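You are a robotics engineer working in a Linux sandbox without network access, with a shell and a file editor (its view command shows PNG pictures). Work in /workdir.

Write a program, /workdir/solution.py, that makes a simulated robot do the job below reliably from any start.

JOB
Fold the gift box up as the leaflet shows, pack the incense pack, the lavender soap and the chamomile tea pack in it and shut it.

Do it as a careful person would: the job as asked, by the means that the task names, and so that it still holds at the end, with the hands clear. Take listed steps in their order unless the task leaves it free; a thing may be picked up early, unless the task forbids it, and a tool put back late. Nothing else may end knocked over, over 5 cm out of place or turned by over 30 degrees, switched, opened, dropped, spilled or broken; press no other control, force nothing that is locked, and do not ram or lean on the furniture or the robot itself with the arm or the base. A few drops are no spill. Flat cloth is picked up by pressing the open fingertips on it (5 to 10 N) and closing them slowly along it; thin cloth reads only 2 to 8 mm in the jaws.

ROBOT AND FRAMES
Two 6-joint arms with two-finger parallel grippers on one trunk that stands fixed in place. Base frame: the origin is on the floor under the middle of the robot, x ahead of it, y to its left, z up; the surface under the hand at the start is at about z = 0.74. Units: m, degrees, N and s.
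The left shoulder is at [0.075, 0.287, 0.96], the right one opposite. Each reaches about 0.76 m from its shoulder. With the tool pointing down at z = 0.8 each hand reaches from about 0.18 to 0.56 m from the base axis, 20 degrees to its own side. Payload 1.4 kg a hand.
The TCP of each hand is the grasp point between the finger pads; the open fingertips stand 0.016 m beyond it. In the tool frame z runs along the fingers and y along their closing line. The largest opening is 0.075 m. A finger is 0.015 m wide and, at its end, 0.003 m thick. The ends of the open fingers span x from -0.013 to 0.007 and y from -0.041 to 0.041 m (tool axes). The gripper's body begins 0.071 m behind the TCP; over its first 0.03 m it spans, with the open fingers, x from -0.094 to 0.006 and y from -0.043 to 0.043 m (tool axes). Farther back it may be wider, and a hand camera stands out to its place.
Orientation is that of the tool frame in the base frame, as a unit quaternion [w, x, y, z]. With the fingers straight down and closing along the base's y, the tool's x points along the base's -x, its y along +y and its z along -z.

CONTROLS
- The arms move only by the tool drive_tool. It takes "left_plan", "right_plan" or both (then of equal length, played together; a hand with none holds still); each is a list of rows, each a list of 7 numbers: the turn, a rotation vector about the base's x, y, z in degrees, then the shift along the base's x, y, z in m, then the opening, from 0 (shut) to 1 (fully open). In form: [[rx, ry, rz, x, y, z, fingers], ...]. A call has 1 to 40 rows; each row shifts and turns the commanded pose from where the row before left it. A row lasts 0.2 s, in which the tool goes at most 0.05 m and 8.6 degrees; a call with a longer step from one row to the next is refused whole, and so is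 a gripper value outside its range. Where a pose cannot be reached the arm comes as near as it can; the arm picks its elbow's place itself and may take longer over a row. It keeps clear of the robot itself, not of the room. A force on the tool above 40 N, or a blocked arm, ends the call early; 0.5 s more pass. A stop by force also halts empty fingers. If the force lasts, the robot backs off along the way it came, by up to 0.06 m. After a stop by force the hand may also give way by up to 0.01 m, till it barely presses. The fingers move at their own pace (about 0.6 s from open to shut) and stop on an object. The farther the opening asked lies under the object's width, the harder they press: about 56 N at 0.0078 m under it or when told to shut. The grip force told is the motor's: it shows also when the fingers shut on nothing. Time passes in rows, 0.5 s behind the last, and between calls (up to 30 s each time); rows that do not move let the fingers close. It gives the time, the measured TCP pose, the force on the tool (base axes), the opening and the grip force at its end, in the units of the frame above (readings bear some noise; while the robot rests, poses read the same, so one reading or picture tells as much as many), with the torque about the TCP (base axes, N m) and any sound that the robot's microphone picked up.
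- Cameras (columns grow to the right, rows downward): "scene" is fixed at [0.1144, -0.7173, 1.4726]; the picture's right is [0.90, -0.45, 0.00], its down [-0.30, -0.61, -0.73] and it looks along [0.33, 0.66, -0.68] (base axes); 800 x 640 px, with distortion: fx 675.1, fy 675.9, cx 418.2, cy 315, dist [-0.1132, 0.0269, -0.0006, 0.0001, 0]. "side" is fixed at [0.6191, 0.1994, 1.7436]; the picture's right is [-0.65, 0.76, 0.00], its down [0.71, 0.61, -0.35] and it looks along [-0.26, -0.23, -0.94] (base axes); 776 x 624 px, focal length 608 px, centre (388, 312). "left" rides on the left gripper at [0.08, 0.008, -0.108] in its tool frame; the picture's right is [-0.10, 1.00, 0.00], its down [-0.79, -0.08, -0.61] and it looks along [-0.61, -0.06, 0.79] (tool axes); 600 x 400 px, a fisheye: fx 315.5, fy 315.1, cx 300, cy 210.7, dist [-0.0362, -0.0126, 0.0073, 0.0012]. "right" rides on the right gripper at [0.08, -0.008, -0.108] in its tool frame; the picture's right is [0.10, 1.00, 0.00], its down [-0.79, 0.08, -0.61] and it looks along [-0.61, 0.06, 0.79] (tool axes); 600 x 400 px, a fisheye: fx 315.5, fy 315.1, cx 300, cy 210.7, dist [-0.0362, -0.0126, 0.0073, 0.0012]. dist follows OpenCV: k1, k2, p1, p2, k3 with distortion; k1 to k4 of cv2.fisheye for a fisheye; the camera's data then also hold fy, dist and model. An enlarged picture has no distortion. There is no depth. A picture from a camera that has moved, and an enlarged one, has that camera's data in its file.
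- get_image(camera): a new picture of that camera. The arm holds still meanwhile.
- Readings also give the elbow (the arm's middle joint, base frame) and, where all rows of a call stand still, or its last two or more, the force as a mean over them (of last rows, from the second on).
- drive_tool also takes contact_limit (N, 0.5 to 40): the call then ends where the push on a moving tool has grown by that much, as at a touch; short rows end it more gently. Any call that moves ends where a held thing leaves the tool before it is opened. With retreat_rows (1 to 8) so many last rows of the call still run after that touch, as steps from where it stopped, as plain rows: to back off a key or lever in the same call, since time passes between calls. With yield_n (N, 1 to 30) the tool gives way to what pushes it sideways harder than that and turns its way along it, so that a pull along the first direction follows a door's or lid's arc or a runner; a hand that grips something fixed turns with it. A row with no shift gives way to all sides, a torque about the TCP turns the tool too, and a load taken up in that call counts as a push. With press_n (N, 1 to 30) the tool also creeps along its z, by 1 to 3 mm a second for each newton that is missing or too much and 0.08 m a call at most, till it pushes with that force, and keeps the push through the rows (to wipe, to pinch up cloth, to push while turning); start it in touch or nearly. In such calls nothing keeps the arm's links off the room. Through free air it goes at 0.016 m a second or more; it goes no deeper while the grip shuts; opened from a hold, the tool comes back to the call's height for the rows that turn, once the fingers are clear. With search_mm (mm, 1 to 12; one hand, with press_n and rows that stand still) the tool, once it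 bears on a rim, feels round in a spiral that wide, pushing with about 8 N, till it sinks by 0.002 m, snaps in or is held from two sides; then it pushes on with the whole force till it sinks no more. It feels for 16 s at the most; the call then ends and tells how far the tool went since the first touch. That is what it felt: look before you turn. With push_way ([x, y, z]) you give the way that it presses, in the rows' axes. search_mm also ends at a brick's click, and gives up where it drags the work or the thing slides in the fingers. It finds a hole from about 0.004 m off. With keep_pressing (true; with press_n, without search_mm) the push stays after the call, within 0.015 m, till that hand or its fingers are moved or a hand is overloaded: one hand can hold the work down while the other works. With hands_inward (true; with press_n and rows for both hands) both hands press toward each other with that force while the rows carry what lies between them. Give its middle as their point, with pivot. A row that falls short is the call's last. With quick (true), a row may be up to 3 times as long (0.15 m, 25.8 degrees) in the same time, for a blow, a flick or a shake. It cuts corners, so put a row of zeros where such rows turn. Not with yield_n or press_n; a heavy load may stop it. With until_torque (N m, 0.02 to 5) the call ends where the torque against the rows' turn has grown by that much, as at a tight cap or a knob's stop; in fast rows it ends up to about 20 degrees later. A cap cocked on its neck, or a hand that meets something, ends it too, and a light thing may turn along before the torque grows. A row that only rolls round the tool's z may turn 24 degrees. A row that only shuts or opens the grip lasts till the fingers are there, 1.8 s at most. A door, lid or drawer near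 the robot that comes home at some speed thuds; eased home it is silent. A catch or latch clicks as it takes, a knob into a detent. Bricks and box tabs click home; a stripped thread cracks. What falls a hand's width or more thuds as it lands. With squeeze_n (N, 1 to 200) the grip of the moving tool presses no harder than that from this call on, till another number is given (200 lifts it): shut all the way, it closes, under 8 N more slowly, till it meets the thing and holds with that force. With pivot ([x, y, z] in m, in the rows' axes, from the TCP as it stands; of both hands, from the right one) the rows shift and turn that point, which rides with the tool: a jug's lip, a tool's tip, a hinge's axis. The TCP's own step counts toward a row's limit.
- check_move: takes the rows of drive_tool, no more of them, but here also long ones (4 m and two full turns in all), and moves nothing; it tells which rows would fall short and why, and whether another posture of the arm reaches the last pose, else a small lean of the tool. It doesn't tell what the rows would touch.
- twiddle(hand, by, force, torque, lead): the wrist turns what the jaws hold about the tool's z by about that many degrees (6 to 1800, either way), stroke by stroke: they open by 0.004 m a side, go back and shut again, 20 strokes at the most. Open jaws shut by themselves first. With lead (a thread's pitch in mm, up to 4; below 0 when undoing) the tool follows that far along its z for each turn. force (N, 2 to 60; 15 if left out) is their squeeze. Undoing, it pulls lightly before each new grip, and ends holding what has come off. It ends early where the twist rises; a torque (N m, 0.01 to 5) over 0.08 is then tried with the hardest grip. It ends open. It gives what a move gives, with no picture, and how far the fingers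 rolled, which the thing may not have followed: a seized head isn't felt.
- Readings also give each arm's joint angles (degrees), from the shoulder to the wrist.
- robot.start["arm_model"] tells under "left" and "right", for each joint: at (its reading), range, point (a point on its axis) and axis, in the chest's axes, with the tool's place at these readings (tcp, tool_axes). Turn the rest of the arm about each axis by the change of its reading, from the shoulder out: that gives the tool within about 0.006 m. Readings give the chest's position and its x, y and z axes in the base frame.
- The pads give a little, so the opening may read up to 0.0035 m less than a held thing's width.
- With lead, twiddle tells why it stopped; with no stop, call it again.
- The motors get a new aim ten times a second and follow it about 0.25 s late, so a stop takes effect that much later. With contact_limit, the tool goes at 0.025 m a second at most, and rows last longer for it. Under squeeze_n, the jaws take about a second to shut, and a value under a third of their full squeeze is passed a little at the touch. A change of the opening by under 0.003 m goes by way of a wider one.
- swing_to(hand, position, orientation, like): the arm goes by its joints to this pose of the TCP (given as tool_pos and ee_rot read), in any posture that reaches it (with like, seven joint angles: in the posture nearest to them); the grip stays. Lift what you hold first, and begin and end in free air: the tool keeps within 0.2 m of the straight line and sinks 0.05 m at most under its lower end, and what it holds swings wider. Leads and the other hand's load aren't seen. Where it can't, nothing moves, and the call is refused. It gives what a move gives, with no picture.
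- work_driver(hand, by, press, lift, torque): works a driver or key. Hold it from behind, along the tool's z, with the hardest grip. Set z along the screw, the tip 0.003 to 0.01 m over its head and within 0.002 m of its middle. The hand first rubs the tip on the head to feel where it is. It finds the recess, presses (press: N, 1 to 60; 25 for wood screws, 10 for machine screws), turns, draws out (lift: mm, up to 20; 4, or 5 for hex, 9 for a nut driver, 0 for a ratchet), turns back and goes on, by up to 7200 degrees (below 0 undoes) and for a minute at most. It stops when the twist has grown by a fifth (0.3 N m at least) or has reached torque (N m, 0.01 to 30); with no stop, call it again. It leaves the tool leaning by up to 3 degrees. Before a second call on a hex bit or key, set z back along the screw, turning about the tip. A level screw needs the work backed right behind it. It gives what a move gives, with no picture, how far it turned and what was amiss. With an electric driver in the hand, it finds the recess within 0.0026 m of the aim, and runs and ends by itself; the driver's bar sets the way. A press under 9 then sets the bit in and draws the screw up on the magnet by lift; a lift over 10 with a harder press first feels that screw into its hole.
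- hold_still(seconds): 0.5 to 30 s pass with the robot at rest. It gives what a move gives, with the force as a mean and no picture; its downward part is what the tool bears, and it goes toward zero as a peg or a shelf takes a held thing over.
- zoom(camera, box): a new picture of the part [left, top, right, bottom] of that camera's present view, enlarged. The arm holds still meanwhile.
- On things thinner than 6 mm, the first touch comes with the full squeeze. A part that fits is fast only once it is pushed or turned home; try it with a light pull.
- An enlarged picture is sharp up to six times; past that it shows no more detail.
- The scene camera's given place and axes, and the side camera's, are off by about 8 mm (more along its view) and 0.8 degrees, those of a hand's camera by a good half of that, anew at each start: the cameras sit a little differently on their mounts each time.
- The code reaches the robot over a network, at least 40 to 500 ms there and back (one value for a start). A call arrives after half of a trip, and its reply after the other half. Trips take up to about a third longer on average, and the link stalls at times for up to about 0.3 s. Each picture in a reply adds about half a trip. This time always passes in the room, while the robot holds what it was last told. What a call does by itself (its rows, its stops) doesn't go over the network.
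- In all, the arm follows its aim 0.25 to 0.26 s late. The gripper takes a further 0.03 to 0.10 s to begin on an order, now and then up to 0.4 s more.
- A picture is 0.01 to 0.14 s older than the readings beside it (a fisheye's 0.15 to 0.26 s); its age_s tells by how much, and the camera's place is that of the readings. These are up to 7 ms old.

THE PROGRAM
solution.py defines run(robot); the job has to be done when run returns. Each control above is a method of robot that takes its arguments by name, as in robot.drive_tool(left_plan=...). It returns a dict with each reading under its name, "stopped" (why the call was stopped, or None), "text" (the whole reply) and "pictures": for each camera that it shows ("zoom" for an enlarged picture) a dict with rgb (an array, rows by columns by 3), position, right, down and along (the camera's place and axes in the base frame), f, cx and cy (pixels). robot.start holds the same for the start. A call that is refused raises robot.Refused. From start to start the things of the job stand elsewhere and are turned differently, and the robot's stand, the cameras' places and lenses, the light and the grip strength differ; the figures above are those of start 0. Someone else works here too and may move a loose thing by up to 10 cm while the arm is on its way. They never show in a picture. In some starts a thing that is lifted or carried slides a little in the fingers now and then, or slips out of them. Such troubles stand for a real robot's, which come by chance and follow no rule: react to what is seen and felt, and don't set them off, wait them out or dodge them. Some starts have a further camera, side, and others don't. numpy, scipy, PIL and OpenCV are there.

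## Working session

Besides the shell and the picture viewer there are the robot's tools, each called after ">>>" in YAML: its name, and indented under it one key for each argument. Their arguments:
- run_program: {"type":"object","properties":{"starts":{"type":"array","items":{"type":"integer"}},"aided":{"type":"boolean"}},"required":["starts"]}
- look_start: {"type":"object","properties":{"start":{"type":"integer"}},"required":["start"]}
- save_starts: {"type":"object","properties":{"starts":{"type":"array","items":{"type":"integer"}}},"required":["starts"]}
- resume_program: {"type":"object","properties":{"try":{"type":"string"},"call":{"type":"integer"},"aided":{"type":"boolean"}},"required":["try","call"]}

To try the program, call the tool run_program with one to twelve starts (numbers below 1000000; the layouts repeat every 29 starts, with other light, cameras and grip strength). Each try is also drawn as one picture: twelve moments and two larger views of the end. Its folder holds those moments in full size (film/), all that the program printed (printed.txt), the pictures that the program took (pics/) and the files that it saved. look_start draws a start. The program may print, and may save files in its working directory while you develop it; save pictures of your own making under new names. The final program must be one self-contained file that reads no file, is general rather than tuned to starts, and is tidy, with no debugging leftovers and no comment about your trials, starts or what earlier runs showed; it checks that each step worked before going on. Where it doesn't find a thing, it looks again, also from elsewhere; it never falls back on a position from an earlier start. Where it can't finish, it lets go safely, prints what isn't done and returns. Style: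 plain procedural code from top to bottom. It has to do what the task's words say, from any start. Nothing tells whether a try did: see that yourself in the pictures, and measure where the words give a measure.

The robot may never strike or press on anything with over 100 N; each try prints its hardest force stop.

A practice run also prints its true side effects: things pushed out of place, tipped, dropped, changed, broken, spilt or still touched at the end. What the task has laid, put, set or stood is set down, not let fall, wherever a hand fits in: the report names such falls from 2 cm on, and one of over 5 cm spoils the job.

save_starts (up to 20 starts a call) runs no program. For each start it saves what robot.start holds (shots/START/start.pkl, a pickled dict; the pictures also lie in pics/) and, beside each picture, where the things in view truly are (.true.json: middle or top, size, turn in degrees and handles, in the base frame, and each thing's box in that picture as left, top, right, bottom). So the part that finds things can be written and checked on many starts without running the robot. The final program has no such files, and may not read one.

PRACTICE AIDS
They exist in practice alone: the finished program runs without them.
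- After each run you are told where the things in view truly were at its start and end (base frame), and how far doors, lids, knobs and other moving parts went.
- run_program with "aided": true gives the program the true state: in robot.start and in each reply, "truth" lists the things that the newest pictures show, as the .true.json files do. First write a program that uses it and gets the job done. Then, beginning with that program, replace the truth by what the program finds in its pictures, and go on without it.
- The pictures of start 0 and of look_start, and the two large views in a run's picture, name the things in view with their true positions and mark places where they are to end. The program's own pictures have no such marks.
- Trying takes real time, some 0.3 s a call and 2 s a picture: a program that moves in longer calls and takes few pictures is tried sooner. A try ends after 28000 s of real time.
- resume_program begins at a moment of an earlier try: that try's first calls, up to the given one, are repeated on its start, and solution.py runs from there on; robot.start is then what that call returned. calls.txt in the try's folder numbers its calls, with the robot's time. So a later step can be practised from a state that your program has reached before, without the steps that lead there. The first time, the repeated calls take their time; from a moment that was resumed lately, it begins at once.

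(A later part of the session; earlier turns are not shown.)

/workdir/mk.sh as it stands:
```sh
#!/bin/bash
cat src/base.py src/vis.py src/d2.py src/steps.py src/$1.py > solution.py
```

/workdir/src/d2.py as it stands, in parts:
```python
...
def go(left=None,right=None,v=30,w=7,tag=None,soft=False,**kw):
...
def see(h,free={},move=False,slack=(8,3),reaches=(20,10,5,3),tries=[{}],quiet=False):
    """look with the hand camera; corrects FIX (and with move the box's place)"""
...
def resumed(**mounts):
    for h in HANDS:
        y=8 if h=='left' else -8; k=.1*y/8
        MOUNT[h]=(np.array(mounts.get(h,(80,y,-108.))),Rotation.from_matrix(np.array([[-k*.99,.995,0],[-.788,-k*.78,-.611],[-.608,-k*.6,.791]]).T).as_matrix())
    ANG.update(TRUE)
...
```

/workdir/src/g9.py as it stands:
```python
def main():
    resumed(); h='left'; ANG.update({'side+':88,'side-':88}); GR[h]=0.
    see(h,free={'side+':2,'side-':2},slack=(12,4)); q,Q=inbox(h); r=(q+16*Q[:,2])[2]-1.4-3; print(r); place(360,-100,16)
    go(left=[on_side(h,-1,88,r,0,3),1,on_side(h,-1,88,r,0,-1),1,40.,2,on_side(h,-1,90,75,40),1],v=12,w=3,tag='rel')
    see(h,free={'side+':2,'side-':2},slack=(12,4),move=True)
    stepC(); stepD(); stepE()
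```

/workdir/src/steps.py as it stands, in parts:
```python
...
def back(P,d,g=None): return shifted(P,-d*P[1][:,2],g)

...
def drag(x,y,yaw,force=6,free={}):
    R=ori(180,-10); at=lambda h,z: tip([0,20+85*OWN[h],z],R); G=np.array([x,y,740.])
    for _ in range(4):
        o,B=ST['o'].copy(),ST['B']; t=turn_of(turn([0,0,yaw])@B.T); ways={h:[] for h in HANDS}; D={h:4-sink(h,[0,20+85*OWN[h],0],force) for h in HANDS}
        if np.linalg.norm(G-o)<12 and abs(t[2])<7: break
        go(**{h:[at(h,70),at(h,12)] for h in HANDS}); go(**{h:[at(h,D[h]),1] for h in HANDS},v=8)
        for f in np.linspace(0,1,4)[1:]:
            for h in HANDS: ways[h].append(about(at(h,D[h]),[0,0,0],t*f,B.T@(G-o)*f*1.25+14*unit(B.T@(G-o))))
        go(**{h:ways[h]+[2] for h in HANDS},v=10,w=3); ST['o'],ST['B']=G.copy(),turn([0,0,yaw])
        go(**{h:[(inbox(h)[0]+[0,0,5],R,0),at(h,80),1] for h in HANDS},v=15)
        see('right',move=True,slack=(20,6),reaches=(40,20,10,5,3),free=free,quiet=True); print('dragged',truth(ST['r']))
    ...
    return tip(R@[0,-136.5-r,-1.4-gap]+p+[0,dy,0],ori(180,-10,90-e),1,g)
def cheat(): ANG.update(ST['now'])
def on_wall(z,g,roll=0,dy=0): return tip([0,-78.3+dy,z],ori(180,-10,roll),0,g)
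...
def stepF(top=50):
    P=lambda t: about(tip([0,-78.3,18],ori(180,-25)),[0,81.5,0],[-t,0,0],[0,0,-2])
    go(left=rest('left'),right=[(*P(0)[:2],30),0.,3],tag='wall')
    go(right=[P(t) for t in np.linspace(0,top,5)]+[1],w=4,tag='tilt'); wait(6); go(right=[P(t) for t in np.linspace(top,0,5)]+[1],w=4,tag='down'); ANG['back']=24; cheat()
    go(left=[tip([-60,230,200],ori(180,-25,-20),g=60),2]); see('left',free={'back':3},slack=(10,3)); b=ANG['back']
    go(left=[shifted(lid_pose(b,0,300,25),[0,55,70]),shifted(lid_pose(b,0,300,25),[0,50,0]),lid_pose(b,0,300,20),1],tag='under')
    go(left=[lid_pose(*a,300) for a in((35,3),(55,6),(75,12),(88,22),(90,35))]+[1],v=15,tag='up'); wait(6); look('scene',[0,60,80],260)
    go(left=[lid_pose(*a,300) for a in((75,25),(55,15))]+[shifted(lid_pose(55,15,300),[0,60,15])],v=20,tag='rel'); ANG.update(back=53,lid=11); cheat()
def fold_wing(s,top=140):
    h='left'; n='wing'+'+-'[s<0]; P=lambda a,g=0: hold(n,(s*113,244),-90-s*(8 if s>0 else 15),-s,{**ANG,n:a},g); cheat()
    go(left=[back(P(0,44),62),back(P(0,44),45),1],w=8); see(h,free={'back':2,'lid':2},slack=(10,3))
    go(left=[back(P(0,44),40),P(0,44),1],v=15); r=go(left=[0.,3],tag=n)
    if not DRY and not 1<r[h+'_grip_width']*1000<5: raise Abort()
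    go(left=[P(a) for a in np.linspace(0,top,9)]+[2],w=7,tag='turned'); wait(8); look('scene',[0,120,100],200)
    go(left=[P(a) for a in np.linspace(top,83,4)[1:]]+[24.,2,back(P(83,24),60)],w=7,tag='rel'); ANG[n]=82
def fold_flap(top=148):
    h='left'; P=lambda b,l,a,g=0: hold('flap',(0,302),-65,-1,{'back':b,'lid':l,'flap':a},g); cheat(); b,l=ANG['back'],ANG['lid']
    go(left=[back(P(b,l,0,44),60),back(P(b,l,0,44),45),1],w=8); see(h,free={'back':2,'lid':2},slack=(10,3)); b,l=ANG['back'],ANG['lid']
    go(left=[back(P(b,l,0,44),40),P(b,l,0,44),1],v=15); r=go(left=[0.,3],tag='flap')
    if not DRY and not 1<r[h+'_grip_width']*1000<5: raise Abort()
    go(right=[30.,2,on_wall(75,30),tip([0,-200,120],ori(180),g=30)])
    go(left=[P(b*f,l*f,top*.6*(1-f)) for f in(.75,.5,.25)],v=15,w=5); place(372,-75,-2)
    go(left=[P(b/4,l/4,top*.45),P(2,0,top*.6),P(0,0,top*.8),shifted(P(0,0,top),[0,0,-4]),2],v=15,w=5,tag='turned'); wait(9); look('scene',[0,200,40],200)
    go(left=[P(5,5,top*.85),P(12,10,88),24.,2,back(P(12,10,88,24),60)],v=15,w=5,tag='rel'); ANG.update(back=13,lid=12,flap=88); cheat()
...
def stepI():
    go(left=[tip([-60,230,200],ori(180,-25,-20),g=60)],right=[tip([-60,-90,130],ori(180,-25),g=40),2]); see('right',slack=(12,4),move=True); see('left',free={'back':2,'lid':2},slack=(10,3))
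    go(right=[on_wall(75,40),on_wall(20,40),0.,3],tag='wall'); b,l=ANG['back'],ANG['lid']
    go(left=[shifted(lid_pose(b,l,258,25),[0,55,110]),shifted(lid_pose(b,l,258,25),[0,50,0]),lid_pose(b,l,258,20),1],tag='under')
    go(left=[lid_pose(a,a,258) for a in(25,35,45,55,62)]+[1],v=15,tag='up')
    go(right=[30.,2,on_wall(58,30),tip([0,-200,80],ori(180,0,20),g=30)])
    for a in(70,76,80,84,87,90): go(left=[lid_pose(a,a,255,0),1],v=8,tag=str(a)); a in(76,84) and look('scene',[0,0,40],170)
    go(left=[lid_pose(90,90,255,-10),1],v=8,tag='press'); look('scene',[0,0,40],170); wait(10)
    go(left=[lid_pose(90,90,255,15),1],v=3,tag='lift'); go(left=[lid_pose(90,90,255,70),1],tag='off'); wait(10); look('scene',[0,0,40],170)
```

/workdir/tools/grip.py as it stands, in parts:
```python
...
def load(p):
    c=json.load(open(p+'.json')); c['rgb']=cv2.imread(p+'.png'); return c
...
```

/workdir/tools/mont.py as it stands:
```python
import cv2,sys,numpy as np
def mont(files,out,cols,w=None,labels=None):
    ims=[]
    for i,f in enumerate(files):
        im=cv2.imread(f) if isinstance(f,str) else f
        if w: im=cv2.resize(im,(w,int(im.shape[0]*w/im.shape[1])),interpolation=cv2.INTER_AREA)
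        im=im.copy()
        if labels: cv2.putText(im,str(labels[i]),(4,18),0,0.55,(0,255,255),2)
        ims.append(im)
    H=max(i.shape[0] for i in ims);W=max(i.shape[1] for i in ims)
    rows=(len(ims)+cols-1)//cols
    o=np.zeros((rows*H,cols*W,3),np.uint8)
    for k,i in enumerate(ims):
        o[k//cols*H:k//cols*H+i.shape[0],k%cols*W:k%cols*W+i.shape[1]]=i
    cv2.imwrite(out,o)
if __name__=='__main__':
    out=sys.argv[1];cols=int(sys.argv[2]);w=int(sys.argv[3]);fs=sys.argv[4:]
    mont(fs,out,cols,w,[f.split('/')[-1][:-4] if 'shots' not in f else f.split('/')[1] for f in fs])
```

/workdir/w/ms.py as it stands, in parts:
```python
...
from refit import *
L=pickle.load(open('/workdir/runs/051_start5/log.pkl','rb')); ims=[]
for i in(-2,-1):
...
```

View /workdir/v/a.jpg

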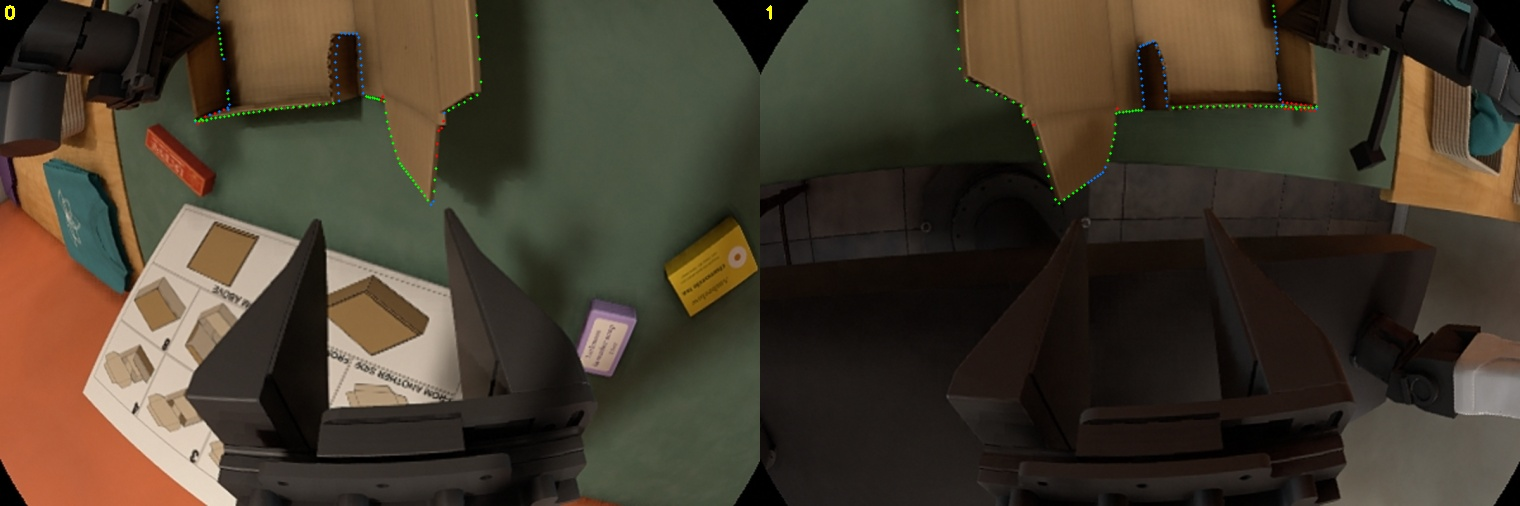

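```bash
cd /workdir; python3 - <<'E'
import re
s=open('src/steps.py').read()
s=s.replace("""go(left=[back(P(0,44),62),back(P(0,44),45),1],w=8); see(h,free={'back':2,'lid':2},slack=(10,3))""","""go(left=[back(P(0,44),62),back(P(0,44),45),1],w=8); see(h,free={'back':3,'lid':2},slack=(10,3),tries=spread('back',6))""")
s=s.replace("""see(h,free={'back':2,'lid':2},slack=(10,3)); b,l=ANG['back'],ANG['lid']
    go(left=[back(P(b,l,0,44),40)""","""see(h,free={'back':3,'lid':2},slack=(10,3),tries=spread('back',6)); b,l=ANG['back'],ANG['lid']
    go(left=[back(P(b,l,0,44),40)""")
s=s.replace("see('left',free={'back':2,'lid':2},slack=(10,3))\n    go(right=[on_wall(75","see('left',free={'back':4,'lid':3},slack=(10,3),tries=spread('back',10))\n    go(right=[on_wall(75")
s=s.replace("ANG.update(back=53,lid=11)","ANG.update(back=46,lid=13)")
s=s.replace("def cheat()","def spread(n,d): return [{n:ANG[n]+k} for k in np.linspace(-d,d,5)]\ndef cheat()")
open('src/steps.py','w').write(s)
open('src/g9.py','w').write('''def main():
    resumed(); GR['right']=0.
    ANG.update({'side+': 89.6, 'side-': 89.7, 'ear+': 89.6, 'ear-': 89.6, 'rear+': 88.4, 'rear-': 88.4, 'front': 90.1, 'top': 68.7, 'inner': 111.4, 'back': 45, 'flap': 0.8, 'lid': 14.3, 'wing+': 81.4})
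    MOUNT['left']=(np.array(%s),np.array(%s)); MOUNT['right']=(np.array(%s),np.array(%s))
    fold_wing(-1); fold_flap(); stepI()
''' % tuple(x.round(5).tolist() for h in('left','right') for x in [e for e in __import__('pickle').load(open('runs/051_start5/log.pkl','rb')) if e['h']==h][0]['mount']))
E
./mk.sh g9
```

```text
(no output)
```

>>> resume_program:
  try: "051_start5"
  call: 162
  aided: true

```text
start 5: the program ran to its end; ended at 416 s after 1 calls; force stops 1, the hardest at 40 N; side effects: none; picture: runs/052_start5/film.png
truly, at the start (base frame, m): gift box middle [0.361, -0.039, 0.741], turned 6.0 degrees; incense pack middle [0.547, -0.284, 0.75], turned -116.0 degrees; gift box inside top [0.361, -0.037, 0.743], turned 6.0 degrees; lavender soap middle [0.608, 0.24, 0.75], turned -173.0 degrees; chamomile tea pack middle [0.499, 0.307, 0.75], turned -33.0 degrees; gift box wall top middle [0.374, -0.172, 0.741], turned to -0.0 degrees (shut 90.0, open 0.0); gift box front wall middle [0.371, -0.144, 0.741], turned to -0.0 degrees (shut 90.0, open 0.0); gift box inner wall middle [0.377, -0.198, 0.741], turned to 0.0 degrees (shut 90.0, open 0.0); gift box left front ear middle [0.257, -0.157, 0.741], turned to -0.0 degrees (shut 90.0, open 0.0); gift box right front ear middle [0.487, -0.135, 0.741], turned to -0.0 degrees (shut 90.0, open 0.0); gift box left side middle [0.246, -0.051, 0.741], turned to 0.0 degrees (shut 90.0, open 0.0); gift box right side middle [0.476, -0.028, 0.741], turned to 0.0 degrees (shut 90.0, open 0.0); gift box back wall middle [0.35, 0.066, 0.741], turned to -0.0 degrees (shut 90.0, open 0.0); gift box left back ear middle [0.236, 0.054, 0.741], turned to 0.0 degrees (shut 90.0, open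 0.0); gift box right back ear middle [0.465, 0.077, 0.741], turned to 0.0 degrees (shut 90.0, open 0.0); gift box lid flap middle [0.331, 0.262, 0.741], turned to 0.0 degrees (shut 90.0, open 0.0)
truly, at the end (base frame, m): gift box middle [0.352, -0.116, 0.742], turned -5.0 degrees; incense pack middle [0.547, -0.284, 0.75], turned -116.0 degrees; gift box inside top [0.352, -0.114, 0.743], turned -5.0 degrees; lavender soap middle [0.608, 0.24, 0.75], turned -173.0 degrees; chamomile tea pack middle [0.499, 0.307, 0.75], turned -33.0 degrees; gift box front wall middle [0.342, -0.221, 0.742], turned to 0.1 degrees (shut 90.0, open 0.0); gift box wall top middle [0.34, -0.248, 0.742], turned to 0.0 degrees (shut 90.0, open 0.0); gift box right front ear middle [0.437, -0.232, 0.765], turned to -1.4 degrees (shut 90.0, open 0.0); gift box inner wall middle [0.337, -0.275, 0.742], turned to 0.5 degrees (shut 90.0, open 0.0); gift box right side middle [0.446, -0.125, 0.766], turned to 83.3 degrees (shut 90.0, open 0.0); gift box lid flap middle [0.38, 0.185, 0.742], turned to 0.1 degrees (shut 90.0, open 0.0); gift box left lid wing middle [0.267, 0.102, 0.742], turned to 0.9 degrees (shut 90.0, open 0.0); gift box lid middle [0.371, 0.09, 0.741], turned to 0.0 degrees (shut 90.0, open 0.0); gift box left front ear middle [0.227, -0.212, 0.742], turned to 0.3 degrees (shut 90.0, open 0.0); gift box left side middle [0.237, -0.105, 0.742], turned to 0.0 degrees (shut 90.0, open 0.0); gift box back wall middle [0.362, -0.011, 0.742], turned to -0.0 degrees (shut 90.0, open 0.0)
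truly, parts that move: gift box wall top turns from 90 (shut) to 0 (open) degrees: -0 at the start, -0.2 to 0.1 on the way, 0 at the end; gift box front wall turns from 90 (shut) to 0 (open) degrees: -0 at the start, -0.7 to 0.5 on the way, 0.1 at the end; gift box inner wall turns from 90 (shut) to 0 (open) degrees: 0 at the start, 0 to 0.5 on the way, 0.5 at the end; gift box left front ear turns from 90 (shut) to 0 (open) degrees: -0 at the start, -0 to 0.5 on the way, 0.3 at the end; gift box right front ear turns from 90 (shut) to 0 (open) degrees: -0 at the start, -28.7 to 2.5 on the way, -1.4 at the end; gift box left side turns from 90 (shut) to 0 (open) degrees: 0 at the start, 0 to 1.2 on the way, 0 at the end; gift box right side turns from 90 (shut) to 0 (open) degrees: 0 at the start, 0 to 148.4 on the way, 83.3 at the end; gift box back wall turns from 90 (shut) to 0 (open) degrees: -0 at the start, -0.8 to 1 on the way, -0 at the end
416 ABORT
```

```bash
cd /workdir; tools/L | cut -c1-200
```

```text
412 STOPPED stopped in row 18 (left hand): the arm was blocked (forearm on something outside); the commanded pose is now the measured one []
416         l e[0 0 0] a0 F[ 1 -0 1] T[0 6 0] w45.0 g0 tip[-54 252 92] | box [352, -116, 742] y-5 t0 wing-0.9
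416 ABORT
```

```bash
cd /workdir; sed -i "s/go(\*\*{h:ways\[h\]+\[2\] for h in HANDS},v=10,w=3);/go(**{h:ways[h]+[2] for h in HANDS},v=10,w=3,soft=True);/" src/steps.py; ./mk.sh g8; python3 tools/dry.py 5
```

```text
call 22 after r 20  table 1 ('hand1', 'left', 12)
call 42 after r 20  table 3 ('hand1', 'left', 12)
call 108 after down      plate 11 ('hand3', 'plate', 'left', 8)
call 119 after rel       plate 5 ('f-1', 'plate', 'left', 3)
call 128 after flap      plate 9 ('hand3', 'plate', 'left', 10)
dry ok 6 t0 
```

>>> run_program:
  starts: [5,34,63]
  aided: true

```text
start 5: the program ran to its end; ended at 550 s after 204 calls; force stops 0; side effects: none; picture: runs/053_start5/film.png
truly, at the start (base frame, m): gift box middle [0.361, -0.039, 0.741], turned 6.0 degrees; incense pack middle [0.547, -0.284, 0.75], turned -116.0 degrees; gift box inside top [0.361, -0.037, 0.743], turned 6.0 degrees; lavender soap middle [0.608, 0.24, 0.75], turned -173.0 degrees; chamomile tea pack middle [0.499, 0.307, 0.75], turned -33.0 degrees; gift box wall top middle [0.374, -0.172, 0.741], turned to -0.0 degrees (shut 90.0, open 0.0); gift box front wall middle [0.371, -0.144, 0.741], turned to -0.0 degrees (shut 90.0, open 0.0); gift box inner wall middle [0.377, -0.198, 0.741], turned to 0.0 degrees (shut 90.0, open 0.0); gift box left front ear middle [0.257, -0.157, 0.741], turned to -0.0 degrees (shut 90.0, open 0.0); gift box right front ear middle [0.487, -0.135, 0.741], turned to -0.0 degrees (shut 90.0, open 0.0); gift box left side middle [0.246, -0.051, 0.741], turned to 0.0 degrees (shut 90.0, open 0.0); gift box right side middle [0.476, -0.028, 0.741], turned to 0.0 degrees (shut 90.0, open 0.0); gift box back wall middle [0.35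, 0.066, 0.741], turned to -0.0 degrees (shut 90.0, open 0.0); gift box left back ear middle [0.236, 0.054, 0.741], turned to 0.0 degrees (shut 90.0, open 0.0); gift box right back ear middle [0.465, 0.077, 0.741], turned to 0.0 degrees (shut 90.0, open 0.0); gift box lid flap middle [0.331, 0.262, 0.741], turned to 0.0 degrees (shut 90.0, open 0.0)
truly, at the end (base frame, m): gift box middle [0.389, -0.307, 0.741], turned -2.0 degrees; incense pack middle [0.547, -0.284, 0.75], turned -116.0 degrees; gift box inside top [0.389, -0.305, 0.743], turned -2.0 degrees; lavender soap middle [0.608, 0.24, 0.75], turned -173.0 degrees; chamomile tea pack middle [0.499, 0.307, 0.75], turned -33.0 degrees; gift box lid flap middle [0.395, -0.099, 0.901], turned to 80.8 degrees (shut 90.0, open 0.0); gift box lid middle [0.394, -0.136, 0.828], turned to 13.0 degrees (shut 90.0, open 0.0); gift box back wall middle [0.392, -0.206, 0.756], turned to 36.3 degrees (shut 90.0, open 0.0); gift box right back ear middle [0.456, -0.229, 0.766], turned to 88.0 degrees (shut 90.0, open 0.0); gift box left back ear middle [0.326, -0.226, 0.766], turned to 87.4 degrees (shut 90.0, open 0.0); gift box right lid wing middle [0.483, -0.151, 0.842], turned to 82.0 degrees (shut 90.0, open 0.0); gift box right side middle [0.481, -0.309, 0.766], turned to 88.9 degrees (shut 90.0, open 0.0); gift box left lid wing middle [0.304, -0.146, 0.842], turned to 81.7 degrees (shut 90.0, open 0.0); gift box left side middle [0.297, -0.304, 0.766], turned to 89.1 degrees (shut 90.0, open 0.0); gift box wall top middle [0.387, -0.385, 0.79], turned to 78.8 degrees (shut 90.0, open 0.0); gift box inner wall middle [0.387, -0.381, 0.767], turned to 100.2 degrees (shut 90.0, open 0.0)
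truly, parts that move: gift box wall top turns from 90 (shut) to 0 (open) degrees: -0 at the start, -0.1 to 97.8 on the way, 78.8 at the end; gift box front wall turns from 90 (shut) to 0 (open) degrees: -0 at the start, -2.4 to 90.6 on the way, 89.5 at the end; gift box inner wall turns from 90 (shut) to 0 (open) degrees: 0 at the start, 0 to 109 on the way, 100.2 at the end; gift box left front ear turns from 90 (shut) to 0 (open) degrees: -0 at the start, -22.6 to 149.3 on the way, 89.6 at the end; gift box right front ear turns from 90 (shut) to 0 (open) degrees: -0 at the start, -26.4 to 147.5 on the way, 89.6 at the end; gift box left side turns from 90 (shut) to 0 (open) degrees: 0 at the start, 0 to 145.9 on the way, 89.1 at the end; gift box right side turns from 90 (shut) to 0 (open) degrees: 0 at the start, 0 to 147.2 on the way, 88.9 at the end; gift box back wall turns from 90 (shut) to 0 (open) degrees: -0 at the start, -3 to 64.9 on the way, 36.3 at the end
550 wait box [389, -307, 741] y-2 t0

start 34: the program ran to its end; ended at 338 s after 155 calls; force stops 1, the hardest at 40 N; side effects: gift box front is still touched; gift box inner is still touched; picture: runs/053_start34/film.png
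truly, at the start (base frame, m): gift box middle [0.361, -0.039, 0.741], turned 6.0 degrees; incense pack middle [0.547, -0.284, 0.75], turned -116.0 degrees; gift box inside top [0.361, -0.037, 0.743], turned 6.0 degrees; lavender soap middle [0.608, 0.24, 0.75], turned -173.0 degrees; chamomile tea pack middle [0.499, 0.307, 0.75], turned -33.0 degrees; gift box lid flap middle [0.331, 0.262, 0.741], turned to 0.0 degrees (shut 90.0, open 0.0); teal t-shirt middle [0.409, -0.722, 0.789]; gift box inner wall middle [0.377, -0.198, 0.741], turned to 0.0 degrees (shut 90.0, open 0.0); gift box left front ear middle [0.257, -0.157, 0.741], turned to -0.0 degrees (shut 90.0, open 0.0); gift box wall top middle [0.374, -0.172, 0.741], turned to -0.0 degrees (shut 90.0, open 0.0); rope basket middle [0.417, -0.745, 0.78], turned -90.0 degrees; gift box front wall middle [0.371, -0.144, 0.741], turned to -0.0 degrees (shut 90.0, open 0.0); gift box lid middle [0.34, 0.166, 0.741], turned to 0.0 degrees (shut 90.0, open 0.0); gift box right lid wing middle [0.445, 0.18, 0.741], turned to 0.0 degrees (shut 90.0, open 0.0); gift box left lid wing middle [0.235, 0.159, 0.741], turned to 0.0 degrees (shut 90.0, open 0.0)
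truly, at the end (base frame, m): gift box middle [0.384, -0.112, 0.742], turned 7.0 degrees; incense pack middle [0.547, -0.284, 0.75], turned -116.0 degrees; gift box inside top [0.384, -0.11, 0.743], turned 7.0 degrees; lavender soap middle [0.608, 0.24, 0.75], turned -173.0 degrees; chamomile tea pack middle [0.499, 0.307, 0.75], turned -33.0 degrees; gift box inner wall middle [0.392, -0.176, 0.767], turned to 56.9 degrees (shut 90.0, open 0.0); gift box front wall middle [0.394, -0.192, 0.766], turned to 90.2 degrees (shut 90.0, open 0.0); gift box wall top middle [0.393, -0.189, 0.789], turned to 97.4 degrees (shut 90.0, open 0.0); gift box left front ear middle [0.331, -0.196, 0.765], turned to 91.4 degrees (shut 90.0, open 0.0); gift box right front ear middle [0.455, -0.182, 0.766], turned to 90.1 degrees (shut 90.0, open 0.0); gift box left back ear middle [0.311, -0.039, 0.765], turned to 86.0 degrees (shut 90.0, open 0.0); gift box back wall middle [0.372, -0.006, 0.742], turned to 0.0 degrees (shut 90.0, open 0.0); gift box right back ear middle [0.439, -0.025, 0.765], turned to 88.0 degrees (shut 90.0, open 0.0); gift box left side middle [0.293, -0.122, 0.766], turned to 90.4 degrees (shut 90.0, open 0.0); gift box right side middle [0.475, -0.101, 0.766], turned to 90.2 degrees (shut 90.0, open 0.0); gift box lid middle [0.36, 0.093, 0.741], turned to 0.0 degrees (shut 90.0, open 0.0)
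truly, parts that move: gift box lid flap turns from 90 (shut) to 0 (open) degrees: 0 at the start, 0 to 0.7 on the way, 0.6 at the end; gift box inner wall turns from 90 (shut) to 0 (open) degrees: 0 at the start, -0.1 to 56.9 on the way, 56.9 at the end; gift box left front ear turns from 90 (shut) to 0 (open) degrees: -0 at the start, -22.1 to 149.9 on the way, 91.4 at the end; gift box wall top turns from 90 (shut) to 0 (open) degrees: -0 at the start, -0.2 to 98 on the way, 97.4 at the end; gift box front wall turns from 90 (shut) to 0 (open) degrees: -0 at the start, -11.4 to 90.7 on the way, 90.2 at the end; gift box lid turns from 90 (shut) to 0 (open) degrees: 0 at the start, -0.2 to 1.6 on the way, 0 at the end; gift box right lid wing turns from 90 (shut) to 0 (open) degrees: 0 at the start, 0 to 0.9 on the way, 0.8 at the end; gift box left lid wing turns from 90 (shut) to 0 (open) degrees: 0 at the start, 0 to 1 on the way, 0.9 at the end
338 ABORT

start 63: the program ran to its end; ended at 504 s after 202 calls; force stops 0; side effects: none; picture: runs/053_start63/film.png
truly, at the start (base frame, m): gift box middle [0.361, -0.039, 0.741], turned 6.0 degrees; incense pack middle [0.547, -0.284, 0.75], turned -116.0 degrees; gift box inside top [0.361, -0.037, 0.743], turned 6.0 degrees; lavender soap middle [0.608, 0.24, 0.75], turned -173.0 degrees; chamomile tea pack middle [0.499, 0.307, 0.75], turned -33.0 degrees; gift box front wall middle [0.371, -0.144, 0.741], turned to -0.0 degrees (shut 90.0, open 0.0); gift box left front ear middle [0.257, -0.157, 0.741], turned to -0.0 degrees (shut 90.0, open 0.0); gift box left side middle [0.246, -0.051, 0.741], turned to 0.0 degrees (shut 90.0, open 0.0); gift box wall top middle [0.374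, -0.172, 0.741], turned to -0.0 degrees (shut 90.0, open 0.0); gift box inner wall middle [0.377, -0.198, 0.741], turned to 0.0 degrees (shut 90.0, open 0.0); gift box right front ear middle [0.487, -0.135, 0.741], turned to -0.0 degrees (shut 90.0, open 0.0); gift box back wall middle [0.35, 0.066, 0.741], turned to -0.0 degrees (shut 90.0, open 0.0); gift box left back ear middle [0.236, 0.054, 0.741], turned to 0.0 degrees (shut 90.0, open 0.0); gift box right side middle [0.476, -0.028, 0.741], turned to 0.0 degrees (shut 90.0, open 0.0); gift box right back ear middle [0.465, 0.077, 0.741], turned to 0.0 degrees (shut 90.0, open 0.0); gift box lid flap middle [0.331, 0.262, 0.741], turned to 0.0 degrees (shut 90.0, open 0.0)
truly, at the end (base frame, m): gift box middle [0.396, -0.303, 0.741], turned 3.0 degrees; incense pack middle [0.547, -0.284, 0.75], turned -116.0 degrees; gift box inside top [0.396, -0.301, 0.743], turned 3.0 degrees; lavender soap middle [0.608, 0.24, 0.75], turned -173.0 degrees; chamomile tea pack middle [0.499, 0.307, 0.75], turned -33.0 degrees; gift box lid flap middle [0.385, -0.096, 0.902], turned to 80.1 degrees (shut 90.0, open 0.0); gift box lid middle [0.387, -0.133, 0.829], turned to 12.9 degrees (shut 90.0, open 0.0); gift box back wall middle [0.391, -0.202, 0.756], turned to 36.7 degrees (shut 90.0, open 0.0); gift box left back ear middle [0.327, -0.227, 0.766], turned to 87.8 degrees (shut 90.0, open 0.0); gift box right back ear middle [0.457, -0.22, 0.766], turned to 87.7 degrees (shut 90.0, open 0.0); gift box left lid wing middle [0.298, -0.15, 0.843], turned to 81.7 degrees (shut 90.0, open 0.0); gift box right lid wing middle [0.477, -0.14, 0.843], turned to 81.7 degrees (shut 90.0, open 0.0); gift box left side middle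 [0.305, -0.308, 0.766], turned to 89.7 degrees (shut 90.0, open 0.0); gift box right side middle [0.488, -0.298, 0.766], turned to 89.4 degrees (shut 90.0, open 0.0); gift box wall top middle [0.4, -0.381, 0.79], turned to 80.0 degrees (shut 90.0, open 0.0); gift box inner wall middle [0.4, -0.377, 0.767], turned to 99.0 degrees (shut 90.0, open 0.0)
truly, parts that move: gift box front wall turns from 90 (shut) to 0 (open) degrees: -0 at the start, -1.6 to 90.6 on the way, 89.5 at the end; gift box left front ear turns from 90 (shut) to 0 (open) degrees: -0 at the start, -28.4 to 147.3 on the way, 89.6 at the end; gift box left side turns from 90 (shut) to 0 (open) degrees: 0 at the start, 0 to 148.4 on the way, 89.7 at the end; gift box wall top turns from 90 (shut) to 0 (open) degrees: -0 at the start, -0.1 to 98 on the way, 80 at the end; gift box inner wall turns from 90 (shut) to 0 (open) degrees: 0 at the start, 0 to 108.2 on the way, 99 at the end; gift box right front ear turns from 90 (shut) to 0 (open) degrees: -0 at the start, -27.3 to 149.6 on the way, 89.6 at the end; gift box back wall turns from 90 (shut) to 0 (open) degrees: -0 at the start, -1.9 to 57.7 on the way, 36.7 at the end; gift box left back ear turns from 90 (shut) to 0 (open) degrees: 0 at the start, -29 to 148.5 on the way, 87.8 at the end
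504 wait box [396, -303, 741] y3 t0
```

```bash
cd /workdir; for d in runs/053*; do echo $d; tail -22 $d/log.txt | cut -c1-190; done
```

```text
runs/053_start34
269 rear+   l e[ 2 1 -1] a1 F[-1 -0 1] T[ 6 -6 -3] w2.0 g57 tip[105 121 30] | box [367, -109, 742] y7 t0 side+89.0 back-0.2
275 turned  l e[ -3 -13  5] a3 F[ 0 -5 1] T[ 53 -5 -16] w2.3 g57 tip[67 28 36] | box [377, -99, 747] y8 t4 side+86.2 rear+148.5 front-11.4 top0.9 inner2.9 back3.7
284 wait box [377, -98, 747] y8 t4 
288 rel     l e[ 1 -1 -6] a1 F[-1 0 -0] T[-5 -4 3] w23.9 g0 tip[51 81 66] | box [379, -97, 742] y7 t0 rear+88.1 front-1.2 inner0.4 back0.3
294  see r 44/48 rms0.40 d[ 2. 10. -2.] t[2. 1. 1.] side+81.3(86) side-82.2(87)
298 side    r e[-1 3 -1] a1 F[-2 -1 1] T[-1 -4 -4] w2.0 g57 tip[ 91 -39 23] | box [376, -97, 742] y7 t0 side+88.4
302 tilt    r e[-7 5 3] a2 F[-3 1 2] T[-13 23 -11] w2.3 g57 tip[ 84 -73 46] | box [383, -139, 812] y8 t55 side+91.8 ear-88.0 ear+88.5 front50.7 top3.0 inner1.5 back-1.8
308 wait box [383, -139, 812] y8 t55 
314 rel     r e[-4 1 -6] a1 F[-5 -2 -1] T[ 2 -5 6] w40.2 g0 tip[ 88 -41 64] | box [377, -101, 742] y6 t0 side+88.3 ear+87.4 front26.1 top1.3 back-0.0
321 hold    l e[ 8 -12 23] a3 F[-1 4 7] T[10 3 3] w0.0 g40 tip[ 8 12 6] | box [384, -111, 741] y7 t0 front25.2
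321  see r 121/132 rms0.36 d[14. -3.  1.] t[-2. -3.  2.] front24.5(25)
325 under   r e[-4 1 -5] a1 F[ 1 -1 -1] T[9 1 0] w0.0 g44 tip[ -4 -163  17] | box [384, -112, 741] y7 t0 
327 50      r e[-2 -1 -7] a1 F[ 1 -1 -0] T[ 8 2 -2] w0.0 g44 tip[ -2 -140  48] | box [384, -112, 741] y7 t0 front44.6 top3.9 inner3.3
329 80      r e[-0 -6 -9] a3 F[ 6 -4 -2] T[3 1 6] w10.2 g0 tip[  0 -121  63] | box [384, -112, 741] y7 t0 front62.6 top5.0 inner4.1
331 103     r e[ 1 -7 -7] a2 F[ 1 -1 -2] T[-2 -7 3] w35.4 g0 tip[  2 -102  68] | box [384, -112, 741] y7 t0 ear-89.3 ear+89.4 front87.4
332 132     r e[ 1 -19 -4] a5 F[ 1 -6 2] T[10 5 4] w49.2 g0 tip[ 3 -91 65] | box [384, -112, 741] y7 t0 ear-93.1 ear+93.0 front90.7 top26.9 inner11.6
334 165     r e[ 3 -9 2] a3 F[-1 -4 3] T[-4 6 5] w54.2 g0 tip[ 6 -70 54] | box [384, -112, 741] y7 t0 top63.5 inner9.3
335 200     r e[4 2 5] a1 F[ 0 -2 4] T[6 7 3] w54.3 g0 tip[ 6 -60 35] | box [384, -112, 741] y7 t0 side-89.1 side+89.1 ear-94.6 top88.7 inner11.3
336 227     r e[5 8 8] a3 F[ 3 -2 6] T[10 8 0] w47.9 g1 tip[ 7 -64 23] | box [384, -112, 741] y7 t0 side-90.4 side+90.2 ear-92.5 ear+91.2 top98.0 inner20.0
336 STOPPED stopped in row 5 (right hand): the force on the tool passed its limit at 40 N (the readings are from after the stop); the commanded pose is now the measured one []
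338 low     r e[0 0 0] a0 F[ 1 -0 1] T[ 2 6 -1] w29.7 g3 tip[ 7 -69  6] | box [384, -112, 742] y7 t0 ear-91.4 ear+90.1 inner56.9
338 ABORT
runs/053_start5
457 rel     l e[ 2 1 -1] a1 F[-0 0 -2] T[-4 -3 3] w23.9 g0 tip[-90 187 195] | box [380, -115, 744] y8 t1 wing-81.8
462  see l 54/57 rms0.45 d[ 4.  7. -0.] t[ 1. -0. -0.] back37.2(17) lid15.4(14)
467 flap    l e[ 4 -1 2] a1 F[-0 -0 2] T[-0 8 -2] w1.9 g57 tip[ 4 223 169] | box [380, -115, 744] y8 t1 lid13.6
478 turned  l e[ 7 -1 7] a2 F[-1 2 2] T[-11 -9 -4] w1.9 g57 tip[ 7 265 15] | box [392, -39, 808] y-4 t46 rear-86.5 rear+87.1 front89.5 inner100.9 back35.9 lid9.6 flap147.7
488 wait box [392, -39, 808] y-4 t45 
492 rel     l e[ 3 0 -1] a1 F[-0 2 -2] T[-8 -2 -2] w23.6 g0 tip[-22 246 137] | box [389, -50, 742] y1 t0 top78.4 back34.2 lid10.8 flap80.9
495  see r 55/56 rms0.43 d[-20. -16.  -2.] t[-1.  3. -6.]
495  see l 41/47 rms0.35 d[ 3. -2.  0.] t[-1. -1. -1.] back34.5(34) lid10.9(11)
500 wall    r e[-0 -0 -1] a0 F[-1 0 0] T[-7 3 -2] w8.6 g58 tip[ -0 -78 19] | box [389, -49, 742] y1 t1 inner101.7
503 under   l e[ 4 -0 -0] a1 F[ 0 0 -0] T[-6 2 -2] w0.2 g41 tip[ 3 226 105] | box [389, -49, 742] y1 t1 
508 up      l e[1 1 3] a1 F[-2 1 0] T[-2 10 -4] w0.2 g41 tip[ 1 38 156] | box [389, -49, 742] y1 t1 lid23.0
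513 70      l e[2 2 2] a1 F[-2 2 1] T[ 0 3 -1] w0.2 g42 tip[ 2  5 130] | box [389, -162, 741] y-1 t0 inner100.2 back60.8 lid17.7
515 76      l e[3 2 3] a1 F[-0 1 1] T[ 0 4 -3] w0.2 g41 tip[ 3 -14 111] | box [388, -184, 741] y-2 t0 back57.9
517 80      l e[4 0 6] a1 F[-1 3 1] T[-4 6 -4] w0.2 g41 tip[ 4 -27 98] | box [388, -224, 741] y-2 t0 back49.4 lid16.6
519 84      l e[3 1 5] a1 F[-2 2 0] T[-1 6 -4] w0.2 g41 tip[ 3 -34 81] | box [388, -259, 741] y-2 t0 rear+88.0 back41.6 lid14.5
521 87      l e[4 1 5] a1 F[-1 1 2] T[-1 2 -4] w0.2 g41 tip[ 4 -39 68] | box [388, -280, 741] y-2 t0 rear-87.5 back36.6 lid13.4
522 90      l e[3 1 5] a1 F[-0 1 2] T[-2 4 -1] w0.2 g41 tip[ 3 -43 56] | box [389, -297, 747] y-2 t4 back35.5
523 press   l e[ 4 -0 6] a1 F[-0 1 2] T[-1 9 -5] w0.2 g41 tip[ 4 -44 46] | box [389, -306, 749] y-2 t5 back34.4
535 wait box [389, -306, 749] y-2 t5 
538 lift    l e[ 2 2 -2] a1 F[ 1 1 -2] T[ 3 -3 -4] w0.2 g41 tip[ 2 -42 64] | box [389, -307, 741] y-2 t0 back36.3
539 off     l e[ 3 2 -1] a1 F[ 1 -0 0] T[0 3 1] w0.2 g40 tip[ 3 -42 120] | box [389, -307, 741] y-2 t0 
550 wait box [389, -307, 741] y-2 t0 
runs/053_start63
421  see l 43/43 rms0.35 d[6. 3. 0.] t[ 1. -1.  0.] back38.2(16) lid13.7(14)
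426 flap    l e[-4 2 1] a2 F[2 0 1] T[6 7 0] w2.2 g57 tip[ -4 227 169] | box [376, -122, 743] y10 t1 lid12.8
436 turned  l e[-3 0 8] a1 F[-0 -1 2] T[-4 15 2] w2.2 g57 tip[ -3 266 15] | box [379, -45, 806] y-4 t44 rear-87.1 rear+87.0 front89.6 inner101.8 back35.2 lid9.1 flap145.9
446 wait box [379, -45, 806] y-4 t44 
450 rel     l e[-7 1 -1] a2 F[-1 0 -1] T[-3 -5 -2] w23.8 g0 tip[-32 246 137] | box [378, -52, 742] y2 t0 top77.6 back34.1 lid10.5 flap80.1
453  see r 52/54 rms0.39 d[-13. -11.  -1.] t[-1.  3. -5.]
453  see l 40/41 rms0.34 d[-0. -3.  0.] t[-0. -2. -1.] back33.9(34) lid10.3(10)
453   >> heard: click, click
458 wall    r e[ 0 2 -2] a1 F[-1 -1 0] T[-5 1 -4] w8.6 g57 tip[ 0 -76 18] | box [379, -51, 745] y1 t3 top80.2 inner100.3
461 under   l e[-7 2 0] a1 F[1 1 0] T[-1 -2 0] w0.0 g42 tip[ -7 230 103] | box [378, -51, 745] y1 t3 
465 up      l e[-6 3 2] a1 F[-1 1 0] T[-1 7 -2] w0.0 g42 tip[ -7 39 155] | box [378, -51, 745] y1 t3 lid23.0
470 70      l e[-5 5 0] a1 F[-6 3 1] T[5 7 1] w0.0 g42 tip[ -5  7 129] | box [386, -177, 741] y3 t0 inner99.0 back57.7 lid16.7
471 76      l e[-6 4 2] a1 F[-1 1 1] T[0 4 1] w0.0 g42 tip[ -6 -13 110] | box [387, -193, 741] y2 t0 rear-87.8 back57.0
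473 80      l e[-5 3 5] a2 F[-0 2 1] T[-7 0 -3] w0.0 g42 tip[ -5 -25 98] | box [388, -229, 741] y2 t0 back49.4
474 84      l e[-5 3 4] a2 F[-0 1 0] T[-3 4 -2] w0.0 g42 tip[ -5 -33 81] | box [391, -265, 741] y2 t0 rear+87.7 back41.7 lid14.1
476 87      l e[-5 2 3] a2 F[0 2 1] T[-2 4 -2] w0.0 g42 tip[ -5 -39 67] | box [393, -287, 741] y3 t0 back36.6 lid13.1
477 90      l e[-5 2 3] a1 F[-1 2 1] T[ 0 4 -3] w0.0 g42 tip[ -5 -42 54] | box [396, -303, 741] y3 t0 
479 press   l e[-4 1 5] a2 F[-0 -0 1] T[ 0 4 -6] w0.0 g42 tip[ -4 -43 46] | box [396, -303, 741] y3 t0 
489 wait box [396, -303, 741] y3 t0 
492 lift    l e[-6 3 -3] a1 F[ 0 -0 -1] T[-5 0 -3] w0.0 g42 tip[ -6 -41 63] | box [396, -303, 741] y3 t0 
493 off     l e[-6 2 -3] a1 F[ 0 0 -0] T[-5 -3 -4] w0.0 g42 tip[ -6 -42 118] | box [396, -303, 741] y3 t0 
504 wait box [396, -303, 741] y3 t0 
```

```bash
cd /workdir; ls runs/053_start5/pics | grep png | tail -14; python3 tools/mont.py v/a.jpg 3 520 $(ls runs/053_start5/pics/*.png | tail -10 | head -9)
```

```text
187_left.png
192_zoom.png
195_left.png
201_zoom.png
204_left.png
210_zoom.png
214_left.png
222_zoom.png
225_right.png
226_left.png
234_zoom.png
237_zoom.png
241_zoom.png
247_zoom.png
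```

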